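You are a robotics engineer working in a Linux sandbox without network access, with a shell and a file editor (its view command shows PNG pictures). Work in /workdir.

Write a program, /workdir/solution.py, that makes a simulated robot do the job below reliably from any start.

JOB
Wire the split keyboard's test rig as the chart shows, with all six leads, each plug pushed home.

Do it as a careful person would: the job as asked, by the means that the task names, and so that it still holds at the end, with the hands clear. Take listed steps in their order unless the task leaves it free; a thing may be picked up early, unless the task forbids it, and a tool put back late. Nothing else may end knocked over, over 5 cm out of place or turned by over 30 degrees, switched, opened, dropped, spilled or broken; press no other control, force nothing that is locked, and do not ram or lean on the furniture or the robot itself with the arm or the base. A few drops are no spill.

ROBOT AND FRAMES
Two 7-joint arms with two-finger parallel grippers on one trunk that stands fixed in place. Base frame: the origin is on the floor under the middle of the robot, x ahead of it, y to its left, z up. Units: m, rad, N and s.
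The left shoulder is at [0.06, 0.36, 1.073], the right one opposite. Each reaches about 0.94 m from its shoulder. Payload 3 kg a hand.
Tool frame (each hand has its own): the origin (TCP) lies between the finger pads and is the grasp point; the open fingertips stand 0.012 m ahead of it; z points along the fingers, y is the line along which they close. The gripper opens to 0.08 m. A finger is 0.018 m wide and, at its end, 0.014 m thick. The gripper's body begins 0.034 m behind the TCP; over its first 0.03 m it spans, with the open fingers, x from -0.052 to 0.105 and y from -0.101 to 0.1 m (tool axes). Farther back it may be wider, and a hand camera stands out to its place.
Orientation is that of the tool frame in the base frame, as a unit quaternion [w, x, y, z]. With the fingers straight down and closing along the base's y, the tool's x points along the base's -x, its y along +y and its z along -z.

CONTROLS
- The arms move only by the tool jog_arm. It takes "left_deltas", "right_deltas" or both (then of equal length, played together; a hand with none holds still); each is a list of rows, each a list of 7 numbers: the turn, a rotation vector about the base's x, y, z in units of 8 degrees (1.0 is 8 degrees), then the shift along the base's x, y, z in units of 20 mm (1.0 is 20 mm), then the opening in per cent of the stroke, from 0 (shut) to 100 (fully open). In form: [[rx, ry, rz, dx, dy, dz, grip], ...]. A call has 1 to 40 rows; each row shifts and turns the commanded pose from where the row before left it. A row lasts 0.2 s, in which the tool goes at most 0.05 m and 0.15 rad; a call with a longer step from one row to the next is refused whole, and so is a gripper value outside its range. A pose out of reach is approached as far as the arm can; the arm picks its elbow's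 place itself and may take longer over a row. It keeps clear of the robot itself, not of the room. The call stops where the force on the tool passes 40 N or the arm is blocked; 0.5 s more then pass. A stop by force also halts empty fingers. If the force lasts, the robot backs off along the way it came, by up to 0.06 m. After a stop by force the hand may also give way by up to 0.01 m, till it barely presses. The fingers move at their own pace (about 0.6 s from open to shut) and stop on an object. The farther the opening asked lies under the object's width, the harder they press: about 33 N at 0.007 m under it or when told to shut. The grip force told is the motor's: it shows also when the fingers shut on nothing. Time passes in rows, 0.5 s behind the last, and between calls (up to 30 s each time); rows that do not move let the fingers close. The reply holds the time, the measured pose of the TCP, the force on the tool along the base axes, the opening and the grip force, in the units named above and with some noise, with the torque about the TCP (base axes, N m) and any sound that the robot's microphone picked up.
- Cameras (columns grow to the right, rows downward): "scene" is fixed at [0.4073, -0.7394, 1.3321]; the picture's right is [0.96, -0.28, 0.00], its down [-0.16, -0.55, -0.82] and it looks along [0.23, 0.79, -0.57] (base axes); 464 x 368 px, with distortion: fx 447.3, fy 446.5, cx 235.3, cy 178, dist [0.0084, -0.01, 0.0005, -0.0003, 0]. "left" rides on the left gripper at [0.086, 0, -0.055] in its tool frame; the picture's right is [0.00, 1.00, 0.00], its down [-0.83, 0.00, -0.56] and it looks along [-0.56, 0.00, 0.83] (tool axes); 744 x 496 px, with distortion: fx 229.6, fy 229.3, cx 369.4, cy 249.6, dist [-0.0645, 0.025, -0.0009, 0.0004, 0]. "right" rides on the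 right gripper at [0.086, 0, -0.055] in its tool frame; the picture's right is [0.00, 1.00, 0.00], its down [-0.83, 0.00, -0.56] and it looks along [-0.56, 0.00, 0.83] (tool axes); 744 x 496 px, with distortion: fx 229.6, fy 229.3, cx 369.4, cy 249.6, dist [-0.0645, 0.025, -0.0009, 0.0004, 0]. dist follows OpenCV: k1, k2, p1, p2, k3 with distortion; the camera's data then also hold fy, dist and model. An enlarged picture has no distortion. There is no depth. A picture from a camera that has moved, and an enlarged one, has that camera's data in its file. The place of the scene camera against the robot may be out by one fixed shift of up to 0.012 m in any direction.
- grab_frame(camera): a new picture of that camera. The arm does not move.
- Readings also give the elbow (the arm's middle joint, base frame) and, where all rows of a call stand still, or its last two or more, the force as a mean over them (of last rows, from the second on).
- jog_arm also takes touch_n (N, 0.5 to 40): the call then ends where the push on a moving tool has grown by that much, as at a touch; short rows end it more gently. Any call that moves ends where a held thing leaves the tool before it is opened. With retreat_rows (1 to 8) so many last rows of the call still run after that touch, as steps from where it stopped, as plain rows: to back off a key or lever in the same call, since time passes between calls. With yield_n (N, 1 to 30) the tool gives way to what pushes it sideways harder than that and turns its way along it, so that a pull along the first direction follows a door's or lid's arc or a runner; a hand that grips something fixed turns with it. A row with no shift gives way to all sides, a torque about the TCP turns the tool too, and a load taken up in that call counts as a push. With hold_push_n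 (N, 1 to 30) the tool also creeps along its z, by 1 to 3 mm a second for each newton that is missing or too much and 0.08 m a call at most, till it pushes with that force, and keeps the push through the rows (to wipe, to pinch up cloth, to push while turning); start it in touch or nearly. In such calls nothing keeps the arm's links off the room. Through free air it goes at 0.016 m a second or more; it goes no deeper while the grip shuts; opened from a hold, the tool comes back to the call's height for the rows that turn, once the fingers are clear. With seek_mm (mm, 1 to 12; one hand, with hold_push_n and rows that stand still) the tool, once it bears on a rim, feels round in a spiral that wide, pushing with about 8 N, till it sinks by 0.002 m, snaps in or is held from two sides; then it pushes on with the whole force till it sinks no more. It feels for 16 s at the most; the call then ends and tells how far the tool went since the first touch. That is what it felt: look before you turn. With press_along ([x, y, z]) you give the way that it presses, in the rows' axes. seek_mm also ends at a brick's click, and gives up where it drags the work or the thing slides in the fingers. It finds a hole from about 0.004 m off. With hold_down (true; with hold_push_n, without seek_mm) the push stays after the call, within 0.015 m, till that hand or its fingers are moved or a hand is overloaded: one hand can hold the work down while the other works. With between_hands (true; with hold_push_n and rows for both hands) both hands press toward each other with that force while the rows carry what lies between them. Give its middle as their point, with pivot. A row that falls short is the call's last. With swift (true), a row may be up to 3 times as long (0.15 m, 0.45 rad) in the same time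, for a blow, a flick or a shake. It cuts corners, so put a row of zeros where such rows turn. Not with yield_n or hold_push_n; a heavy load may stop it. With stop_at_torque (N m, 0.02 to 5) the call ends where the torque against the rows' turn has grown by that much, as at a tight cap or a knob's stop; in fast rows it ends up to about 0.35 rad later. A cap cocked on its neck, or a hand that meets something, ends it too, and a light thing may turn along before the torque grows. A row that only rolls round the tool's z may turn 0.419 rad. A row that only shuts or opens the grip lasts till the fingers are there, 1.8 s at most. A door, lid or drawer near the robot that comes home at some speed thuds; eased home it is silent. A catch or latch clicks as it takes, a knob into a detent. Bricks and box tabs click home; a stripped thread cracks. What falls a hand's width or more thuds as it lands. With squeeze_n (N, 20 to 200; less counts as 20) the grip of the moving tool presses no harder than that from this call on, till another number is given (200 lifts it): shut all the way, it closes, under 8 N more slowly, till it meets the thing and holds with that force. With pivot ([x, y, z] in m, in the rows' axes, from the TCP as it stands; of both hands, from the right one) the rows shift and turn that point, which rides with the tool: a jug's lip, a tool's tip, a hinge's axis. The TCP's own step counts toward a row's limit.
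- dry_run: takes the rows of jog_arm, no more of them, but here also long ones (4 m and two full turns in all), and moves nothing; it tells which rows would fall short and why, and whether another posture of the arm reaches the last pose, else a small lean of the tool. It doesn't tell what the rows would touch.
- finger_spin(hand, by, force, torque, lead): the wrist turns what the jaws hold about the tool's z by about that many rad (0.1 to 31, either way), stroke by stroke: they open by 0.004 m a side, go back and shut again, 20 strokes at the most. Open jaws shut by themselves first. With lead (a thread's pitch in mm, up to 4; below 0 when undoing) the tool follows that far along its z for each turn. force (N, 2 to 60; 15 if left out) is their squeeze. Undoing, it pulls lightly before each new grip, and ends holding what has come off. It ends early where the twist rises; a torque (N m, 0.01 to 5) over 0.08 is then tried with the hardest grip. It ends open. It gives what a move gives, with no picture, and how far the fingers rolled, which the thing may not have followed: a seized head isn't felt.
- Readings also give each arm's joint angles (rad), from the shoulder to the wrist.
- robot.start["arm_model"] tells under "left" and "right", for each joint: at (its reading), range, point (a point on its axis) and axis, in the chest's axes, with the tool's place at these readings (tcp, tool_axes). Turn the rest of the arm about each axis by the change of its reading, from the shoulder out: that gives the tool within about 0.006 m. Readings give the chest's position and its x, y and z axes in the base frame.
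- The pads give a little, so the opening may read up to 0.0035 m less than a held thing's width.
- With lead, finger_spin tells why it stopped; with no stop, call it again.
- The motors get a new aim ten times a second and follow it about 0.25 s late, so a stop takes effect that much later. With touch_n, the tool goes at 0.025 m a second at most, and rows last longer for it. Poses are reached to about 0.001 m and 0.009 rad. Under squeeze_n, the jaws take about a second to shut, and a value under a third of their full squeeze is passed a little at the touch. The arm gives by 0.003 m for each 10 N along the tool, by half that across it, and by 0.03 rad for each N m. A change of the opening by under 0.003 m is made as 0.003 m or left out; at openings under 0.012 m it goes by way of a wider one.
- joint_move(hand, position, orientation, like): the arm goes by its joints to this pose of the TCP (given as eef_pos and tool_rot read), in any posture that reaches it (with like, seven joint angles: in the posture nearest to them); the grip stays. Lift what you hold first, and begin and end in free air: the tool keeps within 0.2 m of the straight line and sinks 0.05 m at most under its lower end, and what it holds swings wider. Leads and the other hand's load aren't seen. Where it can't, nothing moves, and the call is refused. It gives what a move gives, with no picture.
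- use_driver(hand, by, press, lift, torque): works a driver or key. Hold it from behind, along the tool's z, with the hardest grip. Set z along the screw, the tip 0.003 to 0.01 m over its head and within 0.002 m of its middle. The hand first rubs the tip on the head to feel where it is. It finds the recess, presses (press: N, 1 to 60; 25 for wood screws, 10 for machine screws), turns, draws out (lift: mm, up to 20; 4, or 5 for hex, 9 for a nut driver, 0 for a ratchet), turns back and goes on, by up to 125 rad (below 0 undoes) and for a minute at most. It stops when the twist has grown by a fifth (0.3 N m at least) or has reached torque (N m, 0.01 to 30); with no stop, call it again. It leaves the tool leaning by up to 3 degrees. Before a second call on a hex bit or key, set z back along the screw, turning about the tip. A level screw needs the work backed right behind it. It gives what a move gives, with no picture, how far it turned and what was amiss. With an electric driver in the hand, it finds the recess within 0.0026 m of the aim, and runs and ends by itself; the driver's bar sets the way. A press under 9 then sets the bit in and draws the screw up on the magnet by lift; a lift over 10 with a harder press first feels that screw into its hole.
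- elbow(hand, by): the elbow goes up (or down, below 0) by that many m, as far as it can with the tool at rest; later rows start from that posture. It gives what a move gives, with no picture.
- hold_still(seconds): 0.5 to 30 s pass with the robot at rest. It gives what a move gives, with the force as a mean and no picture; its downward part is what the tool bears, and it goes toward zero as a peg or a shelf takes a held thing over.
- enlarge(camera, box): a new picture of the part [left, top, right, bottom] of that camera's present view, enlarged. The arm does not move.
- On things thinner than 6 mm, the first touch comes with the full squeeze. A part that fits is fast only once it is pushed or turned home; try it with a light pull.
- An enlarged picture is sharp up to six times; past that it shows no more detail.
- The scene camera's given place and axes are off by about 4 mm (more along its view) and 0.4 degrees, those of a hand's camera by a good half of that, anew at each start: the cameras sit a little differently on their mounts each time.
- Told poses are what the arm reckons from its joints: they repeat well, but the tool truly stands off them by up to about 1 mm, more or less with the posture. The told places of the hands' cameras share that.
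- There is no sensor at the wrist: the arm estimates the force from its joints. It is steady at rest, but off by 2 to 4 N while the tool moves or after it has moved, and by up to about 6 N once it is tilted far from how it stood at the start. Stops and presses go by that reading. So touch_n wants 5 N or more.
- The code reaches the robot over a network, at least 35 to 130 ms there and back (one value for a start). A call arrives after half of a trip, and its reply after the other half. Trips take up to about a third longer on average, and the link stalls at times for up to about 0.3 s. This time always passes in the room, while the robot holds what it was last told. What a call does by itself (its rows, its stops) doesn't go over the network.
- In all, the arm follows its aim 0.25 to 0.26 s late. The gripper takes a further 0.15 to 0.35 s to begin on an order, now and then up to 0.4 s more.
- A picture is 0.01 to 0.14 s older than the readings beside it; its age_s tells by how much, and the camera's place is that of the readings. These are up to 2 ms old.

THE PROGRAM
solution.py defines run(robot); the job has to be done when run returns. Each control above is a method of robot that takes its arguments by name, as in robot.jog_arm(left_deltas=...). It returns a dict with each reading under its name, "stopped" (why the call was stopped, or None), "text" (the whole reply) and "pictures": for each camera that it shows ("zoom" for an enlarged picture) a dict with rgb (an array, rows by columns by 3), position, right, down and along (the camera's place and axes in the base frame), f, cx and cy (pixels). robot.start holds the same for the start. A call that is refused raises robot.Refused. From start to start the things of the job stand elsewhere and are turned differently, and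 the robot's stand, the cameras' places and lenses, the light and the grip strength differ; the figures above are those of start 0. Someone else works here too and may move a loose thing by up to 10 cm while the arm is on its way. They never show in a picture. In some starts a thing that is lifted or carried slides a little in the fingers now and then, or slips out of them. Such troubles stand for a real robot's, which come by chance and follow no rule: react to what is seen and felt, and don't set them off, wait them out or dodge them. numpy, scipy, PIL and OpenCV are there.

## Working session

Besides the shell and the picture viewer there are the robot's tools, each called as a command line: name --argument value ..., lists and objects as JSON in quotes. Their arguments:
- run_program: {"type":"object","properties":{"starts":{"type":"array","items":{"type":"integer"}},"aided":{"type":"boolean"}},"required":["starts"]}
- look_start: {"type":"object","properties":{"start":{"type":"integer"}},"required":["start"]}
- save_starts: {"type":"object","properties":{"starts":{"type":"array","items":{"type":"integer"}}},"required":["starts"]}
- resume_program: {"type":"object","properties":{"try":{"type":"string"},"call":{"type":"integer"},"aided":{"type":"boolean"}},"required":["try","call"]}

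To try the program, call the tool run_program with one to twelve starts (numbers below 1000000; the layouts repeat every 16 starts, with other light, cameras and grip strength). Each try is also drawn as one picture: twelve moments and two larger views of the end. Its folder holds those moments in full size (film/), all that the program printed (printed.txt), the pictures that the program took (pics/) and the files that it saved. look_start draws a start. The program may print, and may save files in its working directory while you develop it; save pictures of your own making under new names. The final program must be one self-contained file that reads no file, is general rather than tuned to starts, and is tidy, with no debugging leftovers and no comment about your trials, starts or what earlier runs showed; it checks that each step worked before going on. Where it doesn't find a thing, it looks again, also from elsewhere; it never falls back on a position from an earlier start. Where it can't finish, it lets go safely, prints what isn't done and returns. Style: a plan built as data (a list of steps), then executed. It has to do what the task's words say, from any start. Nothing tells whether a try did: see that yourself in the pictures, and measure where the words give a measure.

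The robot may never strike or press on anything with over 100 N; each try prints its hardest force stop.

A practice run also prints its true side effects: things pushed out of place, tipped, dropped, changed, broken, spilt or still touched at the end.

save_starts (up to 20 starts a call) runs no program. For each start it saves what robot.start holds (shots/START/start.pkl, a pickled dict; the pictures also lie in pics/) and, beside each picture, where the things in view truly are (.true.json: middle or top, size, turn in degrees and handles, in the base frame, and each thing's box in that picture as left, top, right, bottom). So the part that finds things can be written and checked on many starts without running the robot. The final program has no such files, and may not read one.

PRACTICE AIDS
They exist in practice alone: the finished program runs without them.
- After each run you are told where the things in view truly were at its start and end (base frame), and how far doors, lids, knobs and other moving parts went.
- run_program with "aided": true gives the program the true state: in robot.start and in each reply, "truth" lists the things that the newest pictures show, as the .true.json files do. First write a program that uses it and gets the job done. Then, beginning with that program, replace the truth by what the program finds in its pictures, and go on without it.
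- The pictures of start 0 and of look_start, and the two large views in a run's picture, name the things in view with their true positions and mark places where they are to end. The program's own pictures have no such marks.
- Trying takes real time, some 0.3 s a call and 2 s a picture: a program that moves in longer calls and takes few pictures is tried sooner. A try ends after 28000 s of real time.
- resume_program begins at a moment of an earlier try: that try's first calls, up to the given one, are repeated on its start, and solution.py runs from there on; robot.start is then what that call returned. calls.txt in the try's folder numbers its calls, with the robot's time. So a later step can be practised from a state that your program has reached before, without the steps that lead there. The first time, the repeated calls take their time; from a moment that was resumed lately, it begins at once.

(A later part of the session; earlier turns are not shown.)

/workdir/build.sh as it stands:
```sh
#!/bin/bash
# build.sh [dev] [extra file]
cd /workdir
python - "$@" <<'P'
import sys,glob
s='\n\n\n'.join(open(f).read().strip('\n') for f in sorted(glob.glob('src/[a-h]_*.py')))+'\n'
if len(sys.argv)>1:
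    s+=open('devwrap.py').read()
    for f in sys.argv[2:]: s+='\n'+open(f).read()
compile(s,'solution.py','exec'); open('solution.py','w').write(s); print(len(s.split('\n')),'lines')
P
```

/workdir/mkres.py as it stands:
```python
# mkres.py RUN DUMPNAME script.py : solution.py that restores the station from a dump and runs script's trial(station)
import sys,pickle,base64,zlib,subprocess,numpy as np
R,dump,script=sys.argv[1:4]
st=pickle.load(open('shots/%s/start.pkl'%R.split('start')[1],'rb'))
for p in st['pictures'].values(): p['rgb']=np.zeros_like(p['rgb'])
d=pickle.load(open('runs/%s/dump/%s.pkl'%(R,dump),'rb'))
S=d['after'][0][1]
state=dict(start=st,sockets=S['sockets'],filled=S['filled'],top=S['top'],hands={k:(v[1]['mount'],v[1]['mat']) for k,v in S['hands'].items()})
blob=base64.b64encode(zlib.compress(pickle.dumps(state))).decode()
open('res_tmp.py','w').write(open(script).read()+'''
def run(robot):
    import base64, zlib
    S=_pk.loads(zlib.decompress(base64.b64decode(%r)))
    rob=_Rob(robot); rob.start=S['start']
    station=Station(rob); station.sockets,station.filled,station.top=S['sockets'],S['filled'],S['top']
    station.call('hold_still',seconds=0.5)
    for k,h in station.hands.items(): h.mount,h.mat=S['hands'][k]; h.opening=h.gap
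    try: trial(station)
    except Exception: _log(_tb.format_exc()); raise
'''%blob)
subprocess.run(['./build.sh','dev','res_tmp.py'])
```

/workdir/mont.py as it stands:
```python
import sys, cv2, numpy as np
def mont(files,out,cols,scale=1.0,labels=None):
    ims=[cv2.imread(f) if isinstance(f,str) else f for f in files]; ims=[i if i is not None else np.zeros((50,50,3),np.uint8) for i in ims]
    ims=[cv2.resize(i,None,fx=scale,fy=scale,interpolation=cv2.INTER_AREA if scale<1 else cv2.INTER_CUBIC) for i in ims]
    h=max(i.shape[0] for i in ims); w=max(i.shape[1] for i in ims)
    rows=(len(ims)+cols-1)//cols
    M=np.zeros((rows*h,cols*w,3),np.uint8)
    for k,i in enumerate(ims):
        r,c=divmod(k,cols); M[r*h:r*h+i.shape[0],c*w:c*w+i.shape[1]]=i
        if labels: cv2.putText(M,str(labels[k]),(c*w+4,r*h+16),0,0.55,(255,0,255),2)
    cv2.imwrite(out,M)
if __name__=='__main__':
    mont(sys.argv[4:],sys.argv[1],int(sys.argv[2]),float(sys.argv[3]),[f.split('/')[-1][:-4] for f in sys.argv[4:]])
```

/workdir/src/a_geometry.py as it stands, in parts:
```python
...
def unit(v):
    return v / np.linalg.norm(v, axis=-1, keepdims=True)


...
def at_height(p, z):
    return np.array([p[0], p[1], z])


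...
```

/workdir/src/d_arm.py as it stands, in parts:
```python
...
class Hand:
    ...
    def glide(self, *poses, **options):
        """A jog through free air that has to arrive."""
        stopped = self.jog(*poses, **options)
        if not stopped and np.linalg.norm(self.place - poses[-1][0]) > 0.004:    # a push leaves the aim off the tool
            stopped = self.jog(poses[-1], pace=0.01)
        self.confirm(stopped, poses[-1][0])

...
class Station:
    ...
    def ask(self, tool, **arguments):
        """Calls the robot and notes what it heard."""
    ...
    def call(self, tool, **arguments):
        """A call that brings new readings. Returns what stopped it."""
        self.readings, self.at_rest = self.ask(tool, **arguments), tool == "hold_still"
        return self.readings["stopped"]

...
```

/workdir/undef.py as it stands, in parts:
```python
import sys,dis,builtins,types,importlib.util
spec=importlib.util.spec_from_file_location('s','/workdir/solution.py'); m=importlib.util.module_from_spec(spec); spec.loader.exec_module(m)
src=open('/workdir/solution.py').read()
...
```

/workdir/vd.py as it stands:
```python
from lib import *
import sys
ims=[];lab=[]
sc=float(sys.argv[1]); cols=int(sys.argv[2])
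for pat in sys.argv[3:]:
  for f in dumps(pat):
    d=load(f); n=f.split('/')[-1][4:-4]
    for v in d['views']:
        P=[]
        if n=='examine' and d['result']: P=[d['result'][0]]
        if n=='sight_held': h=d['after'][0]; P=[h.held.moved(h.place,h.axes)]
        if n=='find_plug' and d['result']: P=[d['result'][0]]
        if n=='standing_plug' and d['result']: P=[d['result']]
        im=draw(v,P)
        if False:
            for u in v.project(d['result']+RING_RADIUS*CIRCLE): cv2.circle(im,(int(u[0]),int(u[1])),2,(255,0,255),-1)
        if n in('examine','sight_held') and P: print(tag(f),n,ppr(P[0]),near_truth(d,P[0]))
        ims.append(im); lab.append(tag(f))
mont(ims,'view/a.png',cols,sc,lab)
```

View /workdir/view/charts.png

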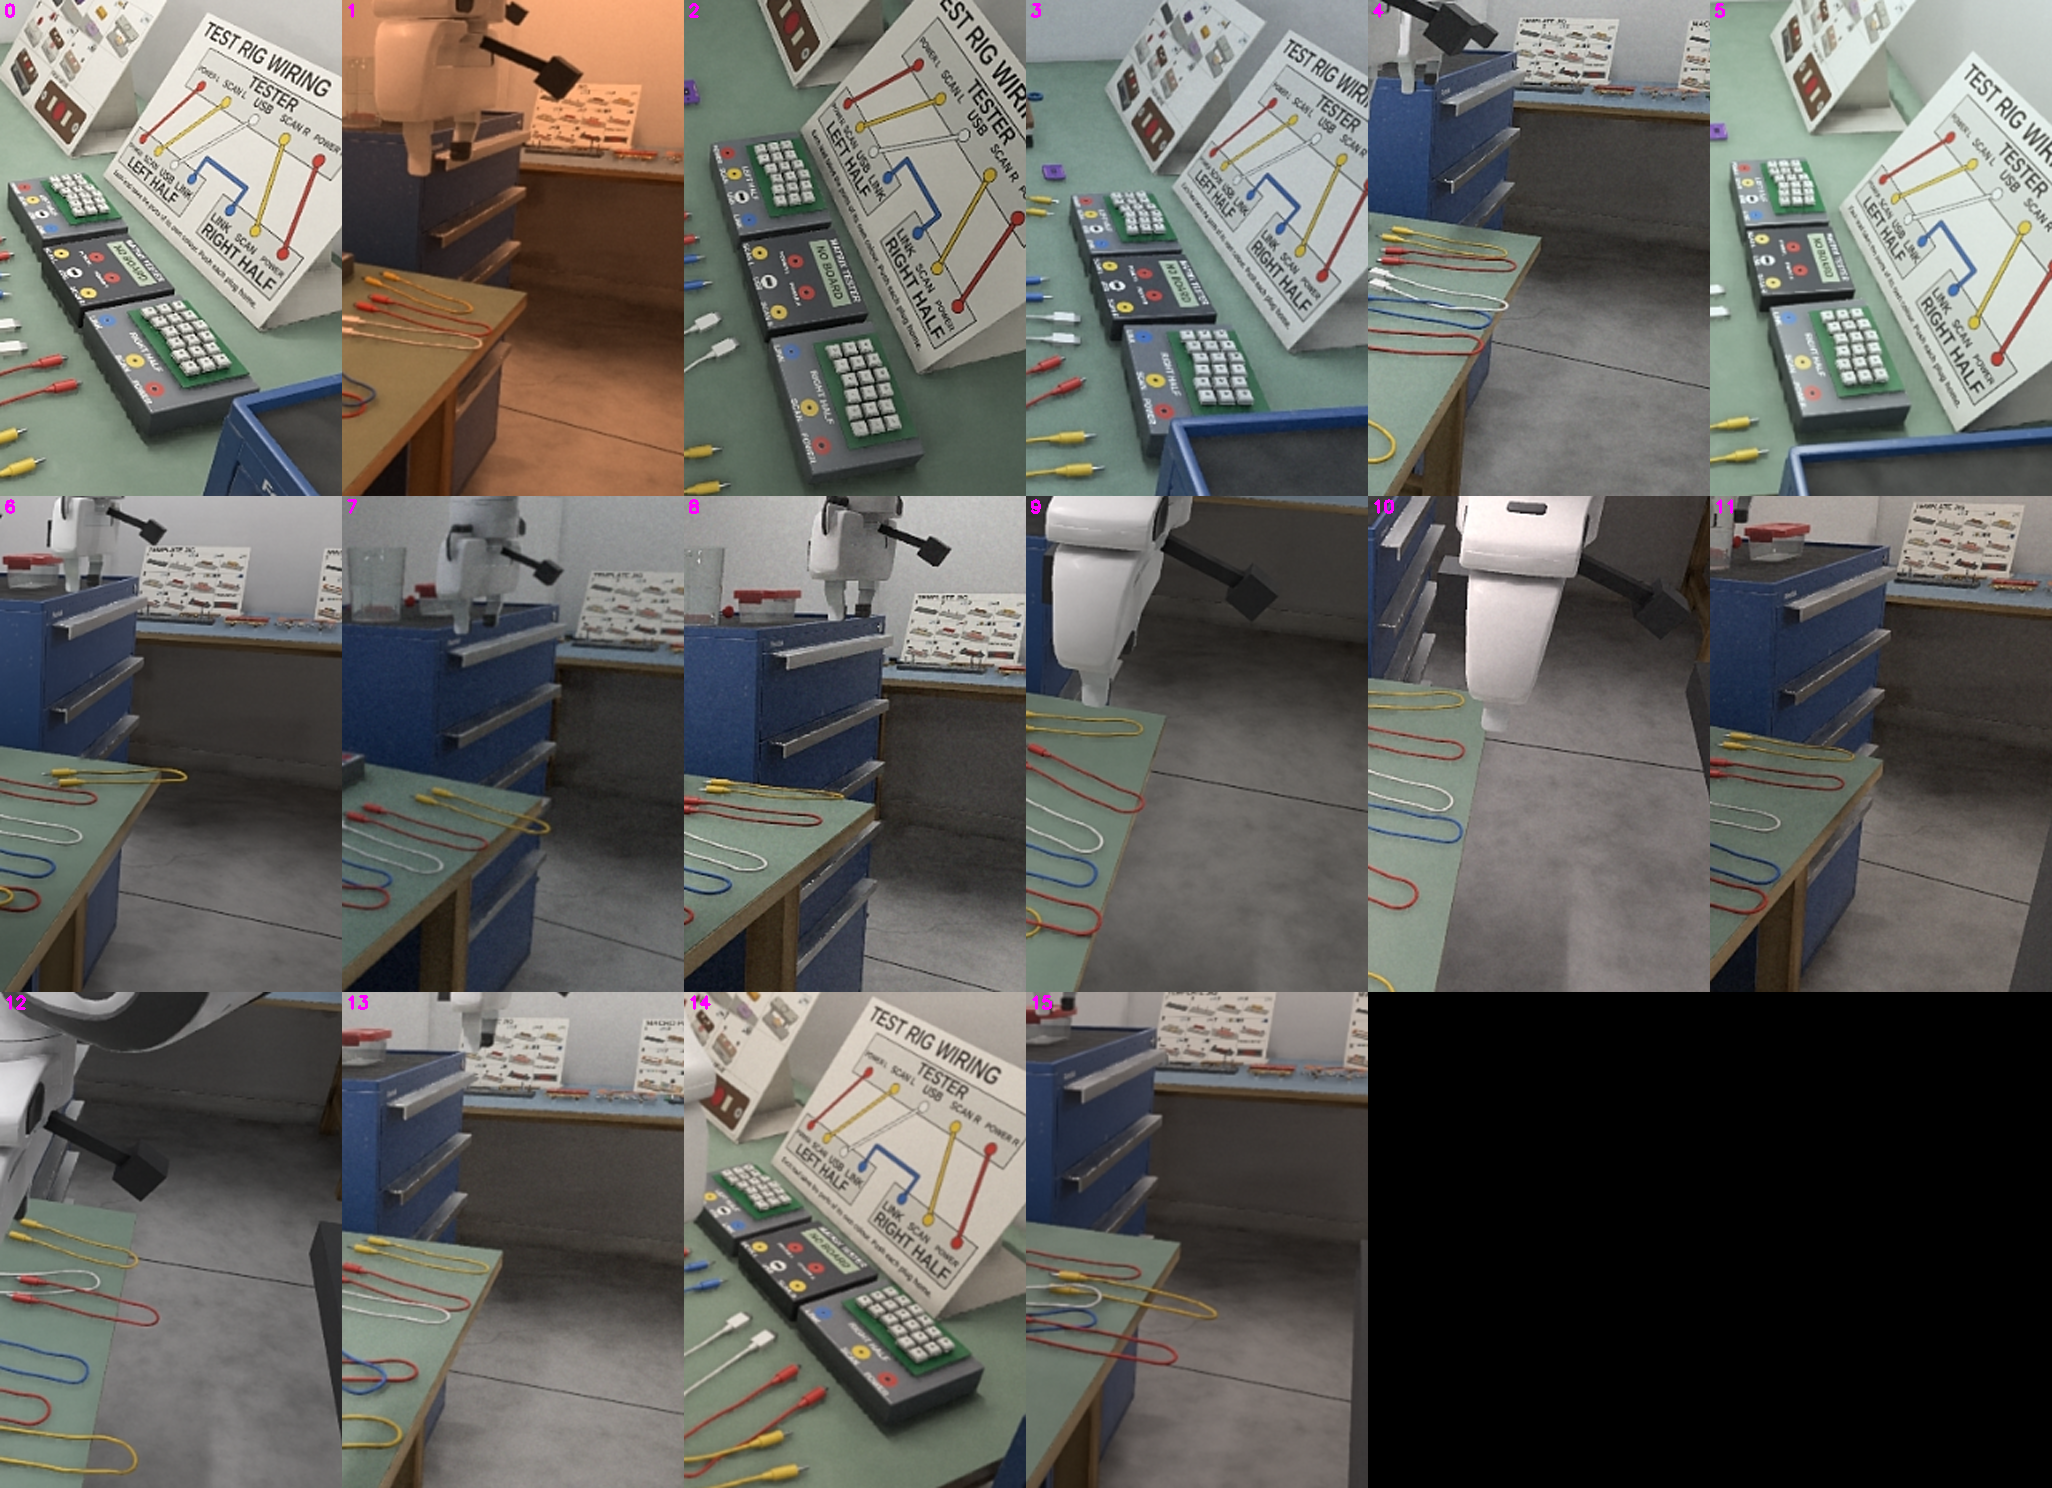

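```bash
cd /workdir && python vd.py 0.8 3 '040_start113/dump/119*' '040_start113/dump/126*' '040_start113/dump/150*' 2>&1 | tail -3; ls runs/040_start113/dump | head -30 | tr '\n' ' '; ls runs/040_start113/film | tr '\n' ' '; python - <<'E'
from lib import *
ims=[];lab=[]
import glob
for r,a in (('040_start113',119),('039_start97',56)):
    J=sorted(glob.glob(f'runs/{r}/pics/*.png')); print([j.split('/')[-1] for j in J][:60])
E
```

```text
036_survey.pkl 042_find_plug.pkl 048_examine.pkl 056_free_spot.pkl 062_sight_held.pkl 063_sight_box.pkl 076_find_plug.pkl 082_examine.pkl 091_sight_held.pkl 092_sight_box.pkl 105_find_plug.pkl 111_examine.pkl 119_free_spot.pkl 125_sight_held.pkl 126_sight_box.pkl 150_find_plug.pkl 162_find_plug.pkl 174_find_plug.pkl 186_find_plug.pkl 198_find_plug.pkl 210_find_plug.pkl 216_find_plug.pkl 222_examine.pkl 230_free_spot.pkl 236_sight_held.pkl 237_sight_box.pkl 251_find_plug.pkl 257_examine.pkl 266_sight_held.pkl 267_sight_box.pkl 00_0s.png 01_43s.png 02_67s.png 03_107s.png 04_171s.png 05_253s.png 06_315s.png 07_435s.png 08_606s.png 09_786s.png 10_873s.png 11_991s.png ['000_left.png', '000_right.png', '000_scene.png', '005_left.png', '008_left.png', '014_right.png', '017_right.png', '023_left.png', '026_left.png', '030_left.png', '038_right.png', '042_right.png', '046_right.png', '054_left.png', '057_zoom.png', '061_zoom.png', '071_left.png', '079_zoom.png', '080_zoom.png', '096_left.png', '100_zoom.png', '103_zoom.png', '114_zoom.png', '115_zoom.png', '130_left.png', '133_zoom.png', '136_zoom.png', '145_left.png', '153_zoom.png', '154_zoom.png', '171_right.png', '174_right.png', '178_right.png', '181_right.png', '184_right.png', '188_right.png', '191_right.png', '194_right.png', '197_right.png', '201_right.png', '204_right.png', '207_right.png',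 '210_right.png', '214_right.png', '217_right.png', '220_right.png', '223_right.png', '227_right.png', '230_right.png', '233_right.png', '236_right.png', '239_right.png', '243_right.png', '246_right.png', '252_left.png', '255_zoom.png', '259_zoom.png', '267_left.png', '274_zoom.png', '275_zoom.png']
['000_left.png', '000_right.png', '000_scene.png', '005_left.png', '008_left.png', '014_right.png', '017_right.png', '022_left.png', '026_left.png', '030_left.png', '038_right.png', '042_right.png', '046_right.png', '054_left.png', '057_zoom.png', '061_zoom.png', '071_left.png', '079_zoom.png', '080_zoom.png', '093_left.png', '097_left.png', '100_left.png', '103_left.png', '107_zoom.png', '110_zoom.png', '126_left.png', '129_zoom.png', '133_zoom.png', '143_zoom.png', '144_zoom.png', '160_left.png', '163_zoom.png', '166_zoom.png', '175_left.png', '182_zoom.png', '183_zoom.png', '199_right.png', '202_zoom.png', '205_zoom.png', '215_zoom.png', '216_zoom.png', '234_left.png', '237_zoom.png', '240_zoom.png', '248_left.png', '255_zoom.png', '256_zoom.png', '270_left.png', '273_zoom.png', '276_zoom.png', '292_left.png', '296_zoom.png', '299_zoom.png', '318_left.png', '321_zoom.png', '324_zoom.png', '334_zoom.png', '335_zoom.png', '351_left.png', '354_zoom.png']
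```

```bash
cd /workdir && python - <<'E'
import cv2
from mont import mont
F=['040_start113/pics/130_left','040_start113/pics/145_left','040_start113/film/05_253s','040_start113/pics/174_right','039_start97/pics/071_left','039_start97/pics/093_left']
mont([cv2.imread('runs/%s.png'%f) for f in F],'view/a.png',3,0.8,F)
E
```

```text
(no output)
```

View /workdir/view/a.png

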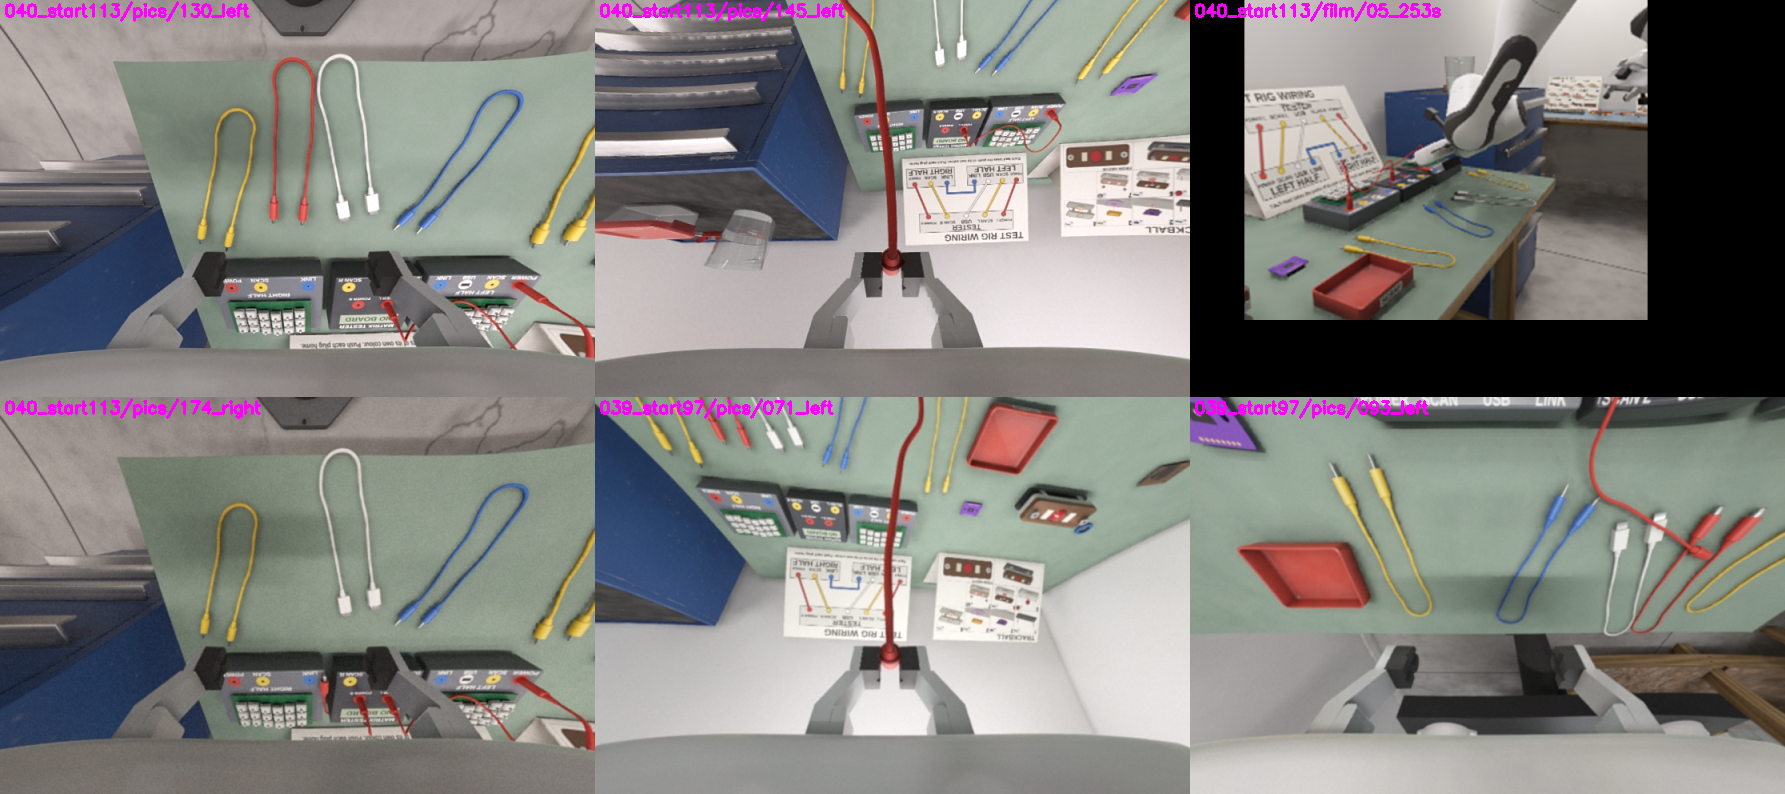

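```bash
cd /workdir && cat > t52.py <<'E'
import glob,re,sys,numpy as np
rows=[]
for f in sorted(sum((glob.glob('runs/%s/log.txt'%a) for a in sys.argv[1:]),[])):
    L=open(f).read().split('\n'); s=int(f.split('start')[1].split('/')[0]); X0=0.691 if s%16 in(11,15) else 0.741 if s%16 in (0,4,6,7,8,12) else 0.791
    land=None;col=None;thud=False;sock=''
    for l in L:
        if l.startswith('==') and 'plug_in' in l: sock=l.split('[. ')[1][:-1]
        if ' free_spot ' in l and '0.0550' in l: land=np.array(re.search(r'-> \[(.*?)\]',l)[1].split(),float); thud=False; s0=sock
        if 'thud' in l: thud=True
        if ' find_plug ' in l and l.startswith('  >') and land is not None:
            m=re.search(r'-> \[<\w+ \[(.*?)\] az(-?\d+)',l)
            p=np.array(m[1].split(),float) if m else np.full(3,np.nan)
            rows.append((land[0]-X0,p[0]-X0,p[1]-land[1],int(m[2]) if m else 999,s0,s,'THUD' if thud else '')); land=None
rows.sort(key=lambda r:r[0])
print(len(rows))
for r in rows[:26]: print('land %.3f found %.3f dy %.3f az %d %s %d %s'%r)
A=np.array([r[:3] for r in rows]); print(np.nanpercentile(A,[0,5,25,50,75,95,100],axis=0).round(3))
print('far:'); 
for r in rows:
    if not(abs(r[2])<0.09 and r[1]<-0.12): print('land %.3f found %.3f dy %.3f az %d %s %d %s'%r)
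E
python t52.py '035*' '039*' '040*'
cat > x7.py <<'E'
def snap(station,n):
    station.call('hold_still',seconds=0.5)
    p=station.ask('grab_frame',camera='scene')['pictures']['scene']; cv2.imwrite('s%d.png'%n,p['rgb'][:,:,::-1])
    p=station.ask('enlarge',camera='right',box=[190,40,560,290])['pictures']['zoom']; cv2.imwrite('r%d.png'%n,p['rgb'][:,:,::-1])
def trial(station):
    hand=station.hands['left']; hand.opening=0; mouth=station.sockets['tester POWER R']; landing=np.array([0.5697,-0.0393,0.741]); tool=hand.axes
    away = unit((mouth - landing) * [1, 1, 0]); above = landing - 0.045 * X - 0.02 * away
    for n,(ahead,height) in enumerate(((0,0.40),(0,0.33),(0.05,0.27),(0.14,0.15))):
        hand.glide((at_height(above + ahead * away, station.bench + height), tool),pace=0.015); snap(station,n)
    hand.glide((np.array([0.72,0.03,0.893]),tool),pace=0.02); snap(station,4)
    hand.glide((np.array([0.773,0.0466,0.8332]),tool),pace=0.02); snap(station,5)
E
mkdir -p shots/113 && cp shots/1/start.pkl shots/113/start_layout.pkl; ls shots/113
```

```text
211
land -0.239 found -0.216 dy -0.098 az 160 red tester POWER L 102 
land -0.239 found -0.170 dy 0.017 az 150 red tester POWER L 104 
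land -0.239 found -0.240 dy 0.007 az 180 yellow tester SCAN L 104 
land -0.239 found -0.228 dy -0.036 az 160 red tester POWER L 88 
land -0.239 found -0.124 dy -0.118 az -90 red tester POWER L 89 
land -0.239 found -0.176 dy 0.017 az 170 red tester POWER L 109 
land -0.238 found -0.167 dy -0.041 az 160 red tester POWER L 112 
land -0.238 found -0.215 dy -0.042 az 170 red tester POWER L 80 
land -0.236 found -0.190 dy -0.096 az 170 red tester POWER L 96 
land -0.235 found -0.204 dy -0.003 az 160 red tester POWER L 113 
land -0.234 found -0.201 dy -0.019 az 180 red tester POWER L 108 
land -0.233 found -0.212 dy -0.009 az 180 red tester POWER L 93 
land -0.233 found -0.144 dy -0.279 az -120 red tester POWER L 97 THUD
land -0.231 found -0.189 dy -0.007 az -150 red tester POWER R 94 
land -0.228 found -0.203 dy 0.001 az 180 red tester POWER L 92 
land -0.222 found -0.188 dy 0.001 az -160 red tester POWER R 110 
land -0.221 found nan dy nan az 999 red tester POWER R 113 THUD
land -0.221 found -0.194 dy -0.009 az -170 red tester POWER R 97 
land -0.219 found -0.177 dy 0.007 az -160 red tester POWER R 112 
land -0.218 found -0.210 dy -0.056 az 180 red tester POWER L 114 
land -0.215 found -0.182 dy -0.006 az 150 red tester POWER L 100 
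land -0.214 found -0.213 dy 0.003 az 170 red tester POWER L 101 
land -0.212 found -0.198 dy 0.007 az 170 white tester USB 111 
land -0.212 found -0.192 dy -0.002 az 150 red tester POWER L 81 
land -0.211 found -0.180 dy -0.016 az 150 red tester POWER L 95 
land -0.209 found -0.214 dy 0.002 az 180 white tester USB 95 
[[-0.239 -0.261 -0.279]
 [-0.233 -0.231 -0.04 ]
 [-0.201 -0.211 -0.017]
 [-0.2   -0.195 -0.002]
 [-0.199 -0.178  0.011]
 [-0.188 -0.159  0.026]
 [-0.151 -0.112  0.04 ]]
far:
land -0.239 found -0.216 dy -0.098 az 160 red tester POWER L 102 
land -0.239 found -0.124 dy -0.118 az -90 red tester POWER L 89 
land -0.236 found -0.190 dy -0.096 az 170 red tester POWER L 96 
land -0.233 found -0.144 dy -0.279 az -120 red tester POWER L 97 THUD
land -0.221 found nan dy nan az 999 red tester POWER R 113 THUD
land -0.171 found -0.112 dy -0.025 az -150 white tester USB 100 
start_layout.pkl
```

save_starts --starts '[113]'

```text
shots/113: start.pkl, pics/000_scene.true.json, pics/000_right.true.json, pics/000_left.true.json
```

```bash
cd /workdir && rm shots/113/start_layout.pkl && python mkres.py 040_start113 105_find_plug x7.py
```

```text
1613 lines
```

resume_program --try "040_start113" --call 121

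```text
start 113: the program ran to its end; ended at 263 s after 25 calls; force stops 0; side effects: rig power lead b is still touched; picture: runs/042_start113/film.png
truly, at the start (base frame, m): yellow scan lead middle [0.616, 0.353, 0.743]; yellow plug middle [0.718, 0.391, 0.745], turned -81.0 degrees; yellow plug middle [0.724, 0.349, 0.745], turned -81.0 degrees; red power lead middle [0.62, 0.246, 0.744]; red plug middle [0.725, 0.272, 0.746], turned -83.0 degrees; red plug middle [0.725, 0.233, 0.746], turned -93.0 degrees; blue link lead middle [0.614, 0.191, 0.744]; blue plug middle [0.717, 0.157, 0.745], turned -116.0 degrees; blue plug middle [0.697, 0.122, 0.745], turned -124.0 degrees; white usb lead middle [0.567, 0.025, 0.742]; white plug middle [0.663, 0.071, 0.744], turned -75.0 degrees; white plug middle [0.674, 0.031, 0.744], turned -75.0 degrees; red power lead middle [0.571, -0.04, 0.743]; red plug middle [0.677, -0.025, 0.746], turned -94.0 degrees; red plug middle [0.674, -0.067, 0.746], turned -94.0 degrees; yellow scan lead middle [0.618, -0.124, 0.743]
truly, at the end (base frame, m): yellow scan lead middle [0.616, 0.353, 0.743]; yellow plug middle [0.718, 0.391, 0.745], turned -81.0 degrees; yellow plug middle [0.724, 0.349, 0.745], turned -81.0 degrees; red power lead middle [0.827, 0.225, 0.821]; red plug middle [0.833, 0.114, 0.793], turned 116.0 degrees; red plug middle [0.79, 0.312, 0.793], turned -12.0 degrees; blue link lead middle [0.597, 0.19, 0.743]; blue plug middle [0.696, 0.163, 0.746], turned -118.0 degrees; blue plug middle [0.691, 0.126, 0.746], turned -123.0 degrees; white usb lead middle [0.567, 0.025, 0.742]; white plug middle [0.663, 0.071, 0.744], turned -75.0 degrees; white plug middle [0.674, 0.031,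 0.744], turned -75.0 degrees; red power lead middle [0.731, 0.01, 0.78]; red plug middle [0.574, -0.037, 0.746], turned -83.0 degrees; red plug middle [0.782, 0.047, 0.824], turned 90.0 degrees; yellow scan lead middle [0.618, -0.124, 0.743]
```

```bash
cd /workdir && ls runs/042_start113 && python - <<'E'
import cv2
from mont import mont
ims=[cv2.resize(cv2.imread('runs/042_start113/s%d.png'%n)[60:330,120:420],None,fx=1.4,fy=1.4,interpolation=cv2.INTER_CUBIC) for n in range(6)]
mont(ims,'view/a.png',3,1,[str(n) for n in range(6)])
E
```

```text
calls.txt
dump
film
film.png
log.txt
pics
printed.txt
r0.png
r1.png
r2.png
r3.png
r4.png
r5.png
s0.png
s1.png
s2.png
s3.png
s4.png
s5.png
solution.py
```

View /workdir/view/a.png

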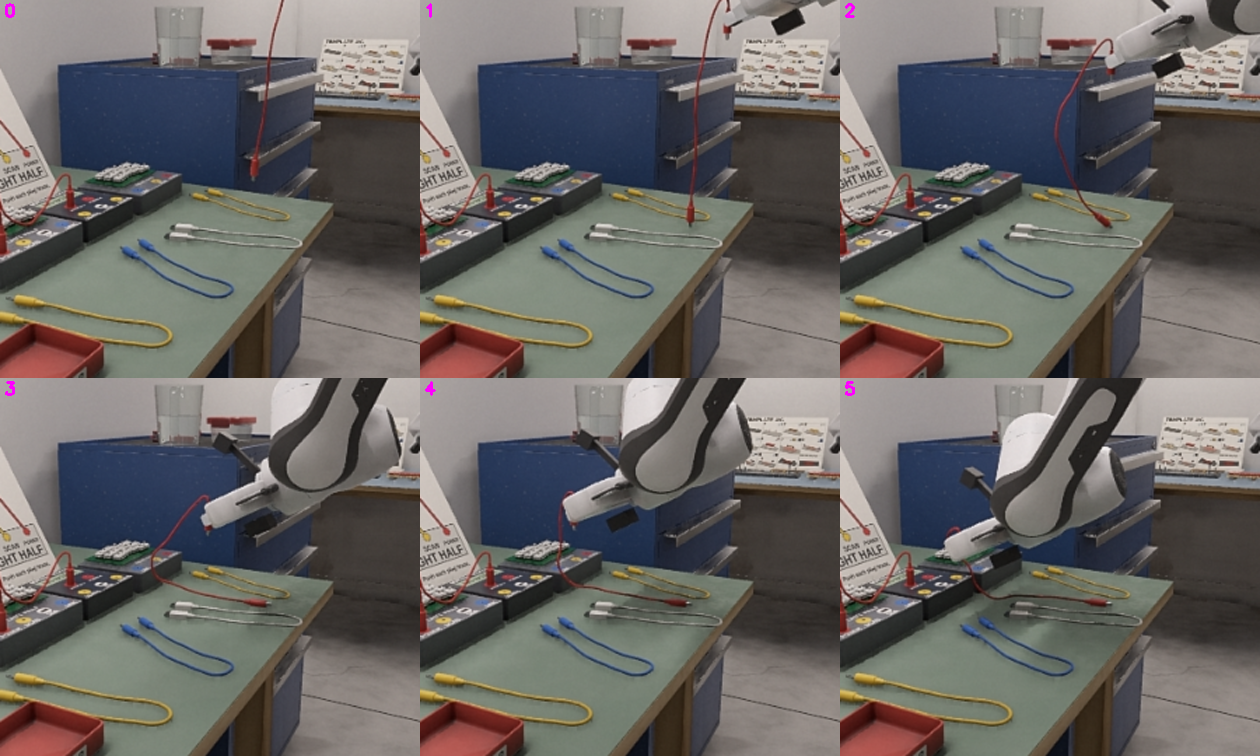

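```bash
cd /workdir && cat > x7.py <<'E'
def snap(station,n):
    p=station.ask('grab_frame',camera='scene')['pictures']['scene']; cv2.imwrite('s%d.png'%n,p['rgb'][:,:,::-1])
def trial(station):
    hand=station.hands['left']; hand.opening=0; mouth=station.sockets['tester POWER R']; landing=np.array([0.5697,-0.0393,0.741]); tool=hand.axes
    away = unit((mouth - landing) * [1, 1, 0]); above = landing - 0.045 * X - 0.02 * away
    hand.glide(*[(at_height(above + ahead * away, station.bench + height), tool) for ahead, height in ((0, 0.40), (0, 0.33), (0.05, 0.27), (0.14, 0.15))], pace=0.015)
    snap(station,0)
    hand.glide((np.array([0.70,0.025,0.893]),tool),pace=0.02); snap(station,1)
    hand.glide((np.array([0.773,0.0466,0.893]),tool),pace=0.02); snap(station,2)
E
python mkres.py 040_start113 105_find_plug x7.py; python - <<'E'
s=open('/workdir/solution.py').read()
s=s.replace("    station.call('hold_still',seconds=0.5)\n    for k,h","    station.readings=robot.start\n    for k,h")
open('/workdir/solution.py','w').write(s)
E
```

```text
1611 lines
```

resume_program --try "040_start113" --call 121

```text
start 113: the program ran to its end; ended at 252 s after 6 calls; force stops 0; side effects: rig power lead b is still touched; picture: runs/043_start113/film.png
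truly, at the start (base frame, m): yellow scan lead middle [0.616, 0.353, 0.743]; yellow plug middle [0.718, 0.391, 0.745], turned -81.0 degrees; yellow plug middle [0.724, 0.349, 0.745], turned -81.0 degrees; red power lead middle [0.62, 0.246, 0.744]; red plug middle [0.725, 0.272, 0.746], turned -83.0 degrees; red plug middle [0.725, 0.233, 0.746], turned -93.0 degrees; blue link lead middle [0.614, 0.191, 0.744]; blue plug middle [0.717, 0.157, 0.745], turned -116.0 degrees; blue plug middle [0.697, 0.122, 0.745], turned -124.0 degrees; white usb lead middle [0.567, 0.025, 0.742]; white plug middle [0.663, 0.071, 0.744], turned -75.0 degrees; white plug middle [0.674, 0.031, 0.744], turned -75.0 degrees; red power lead middle [0.571, -0.04, 0.743]; red plug middle [0.677, -0.025, 0.746], turned -94.0 degrees; red plug middle [0.674, -0.067, 0.746], turned -94.0 degrees; yellow scan lead middle [0.618, -0.124, 0.743]
truly, at the end (base frame, m): yellow scan lead middle [0.616, 0.353, 0.743]; yellow plug middle [0.718, 0.391, 0.745], turned -81.0 degrees; yellow plug middle [0.724, 0.349, 0.745], turned -81.0 degrees; red power lead middle [0.827, 0.225, 0.821]; red plug middle [0.833, 0.114, 0.793], turned 116.0 degrees; red plug middle [0.79, 0.312, 0.793], turned -12.0 degrees; blue link lead middle [0.597, 0.19, 0.743]; blue plug middle [0.696, 0.163, 0.746], turned -118.0 degrees; blue plug middle [0.691, 0.126, 0.746], turned -123.0 degrees; white usb lead middle [0.567, 0.025, 0.742]; white plug middle [0.662, 0.072, 0.744], turned -75.0 degrees; white plug middle [0.674, 0.031, 0.744], turned -75.0 degrees; red power lead middle [0.743, 0.068, 0.806]; red plug middle [0.633, 0.173, 0.747], turned -166.0 degrees; red plug middle [0.783, 0.047, 0.884], turned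 91.0 degrees; yellow scan lead middle [0.618, -0.124, 0.743]
```

```bash
cd /workdir && python - <<'E'
import cv2,glob
from mont import mont
F=['runs/043_start113/s%d.png'%n for n in range(3)]+sorted(glob.glob('runs/043_start113/film/*.png'))[-6:]
ims=[cv2.resize(cv2.imread(f)[60:330,120:420],None,fx=1.4,fy=1.4,interpolation=cv2.INTER_CUBIC) for f in F]
mont(ims,'view/a.png',3,1,[f.split('/')[-1] for f in F])
E
cat runs/043_start113/log.txt | cut -c1-150
```

```text
1 t249 jog_a l 27 [0.6354, 0.0053, 0.8895] z [ 0.89 -0.   -0.47] gap 0.0106 F [-1.1, 0.6, 1.3] q [ 0.56  0.51  0.07  1.99 -2.11  0.66 -0.64]  
2 grab_frame 
3 t250 jog_a l 4 [0.6996, 0.0245, 0.8925] z [ 0.88  0.   -0.47] gap 0.0106 F [-1.7, 0.6, 2.0] q [ 0.49  0.61  0.04  1.82 -2.13  0.55 -0.7 ]  
4 grab_frame 
5 t252 jog_a l 4 [0.7737, 0.0464, 0.8929] z [ 0.88 -0.   -0.47] gap 0.0106 F [-1.9, -0.5, 0.2] q [ 0.41  0.75  0.01  1.57 -2.1   0.43 -0.8 ]  
6 grab_frame 
```

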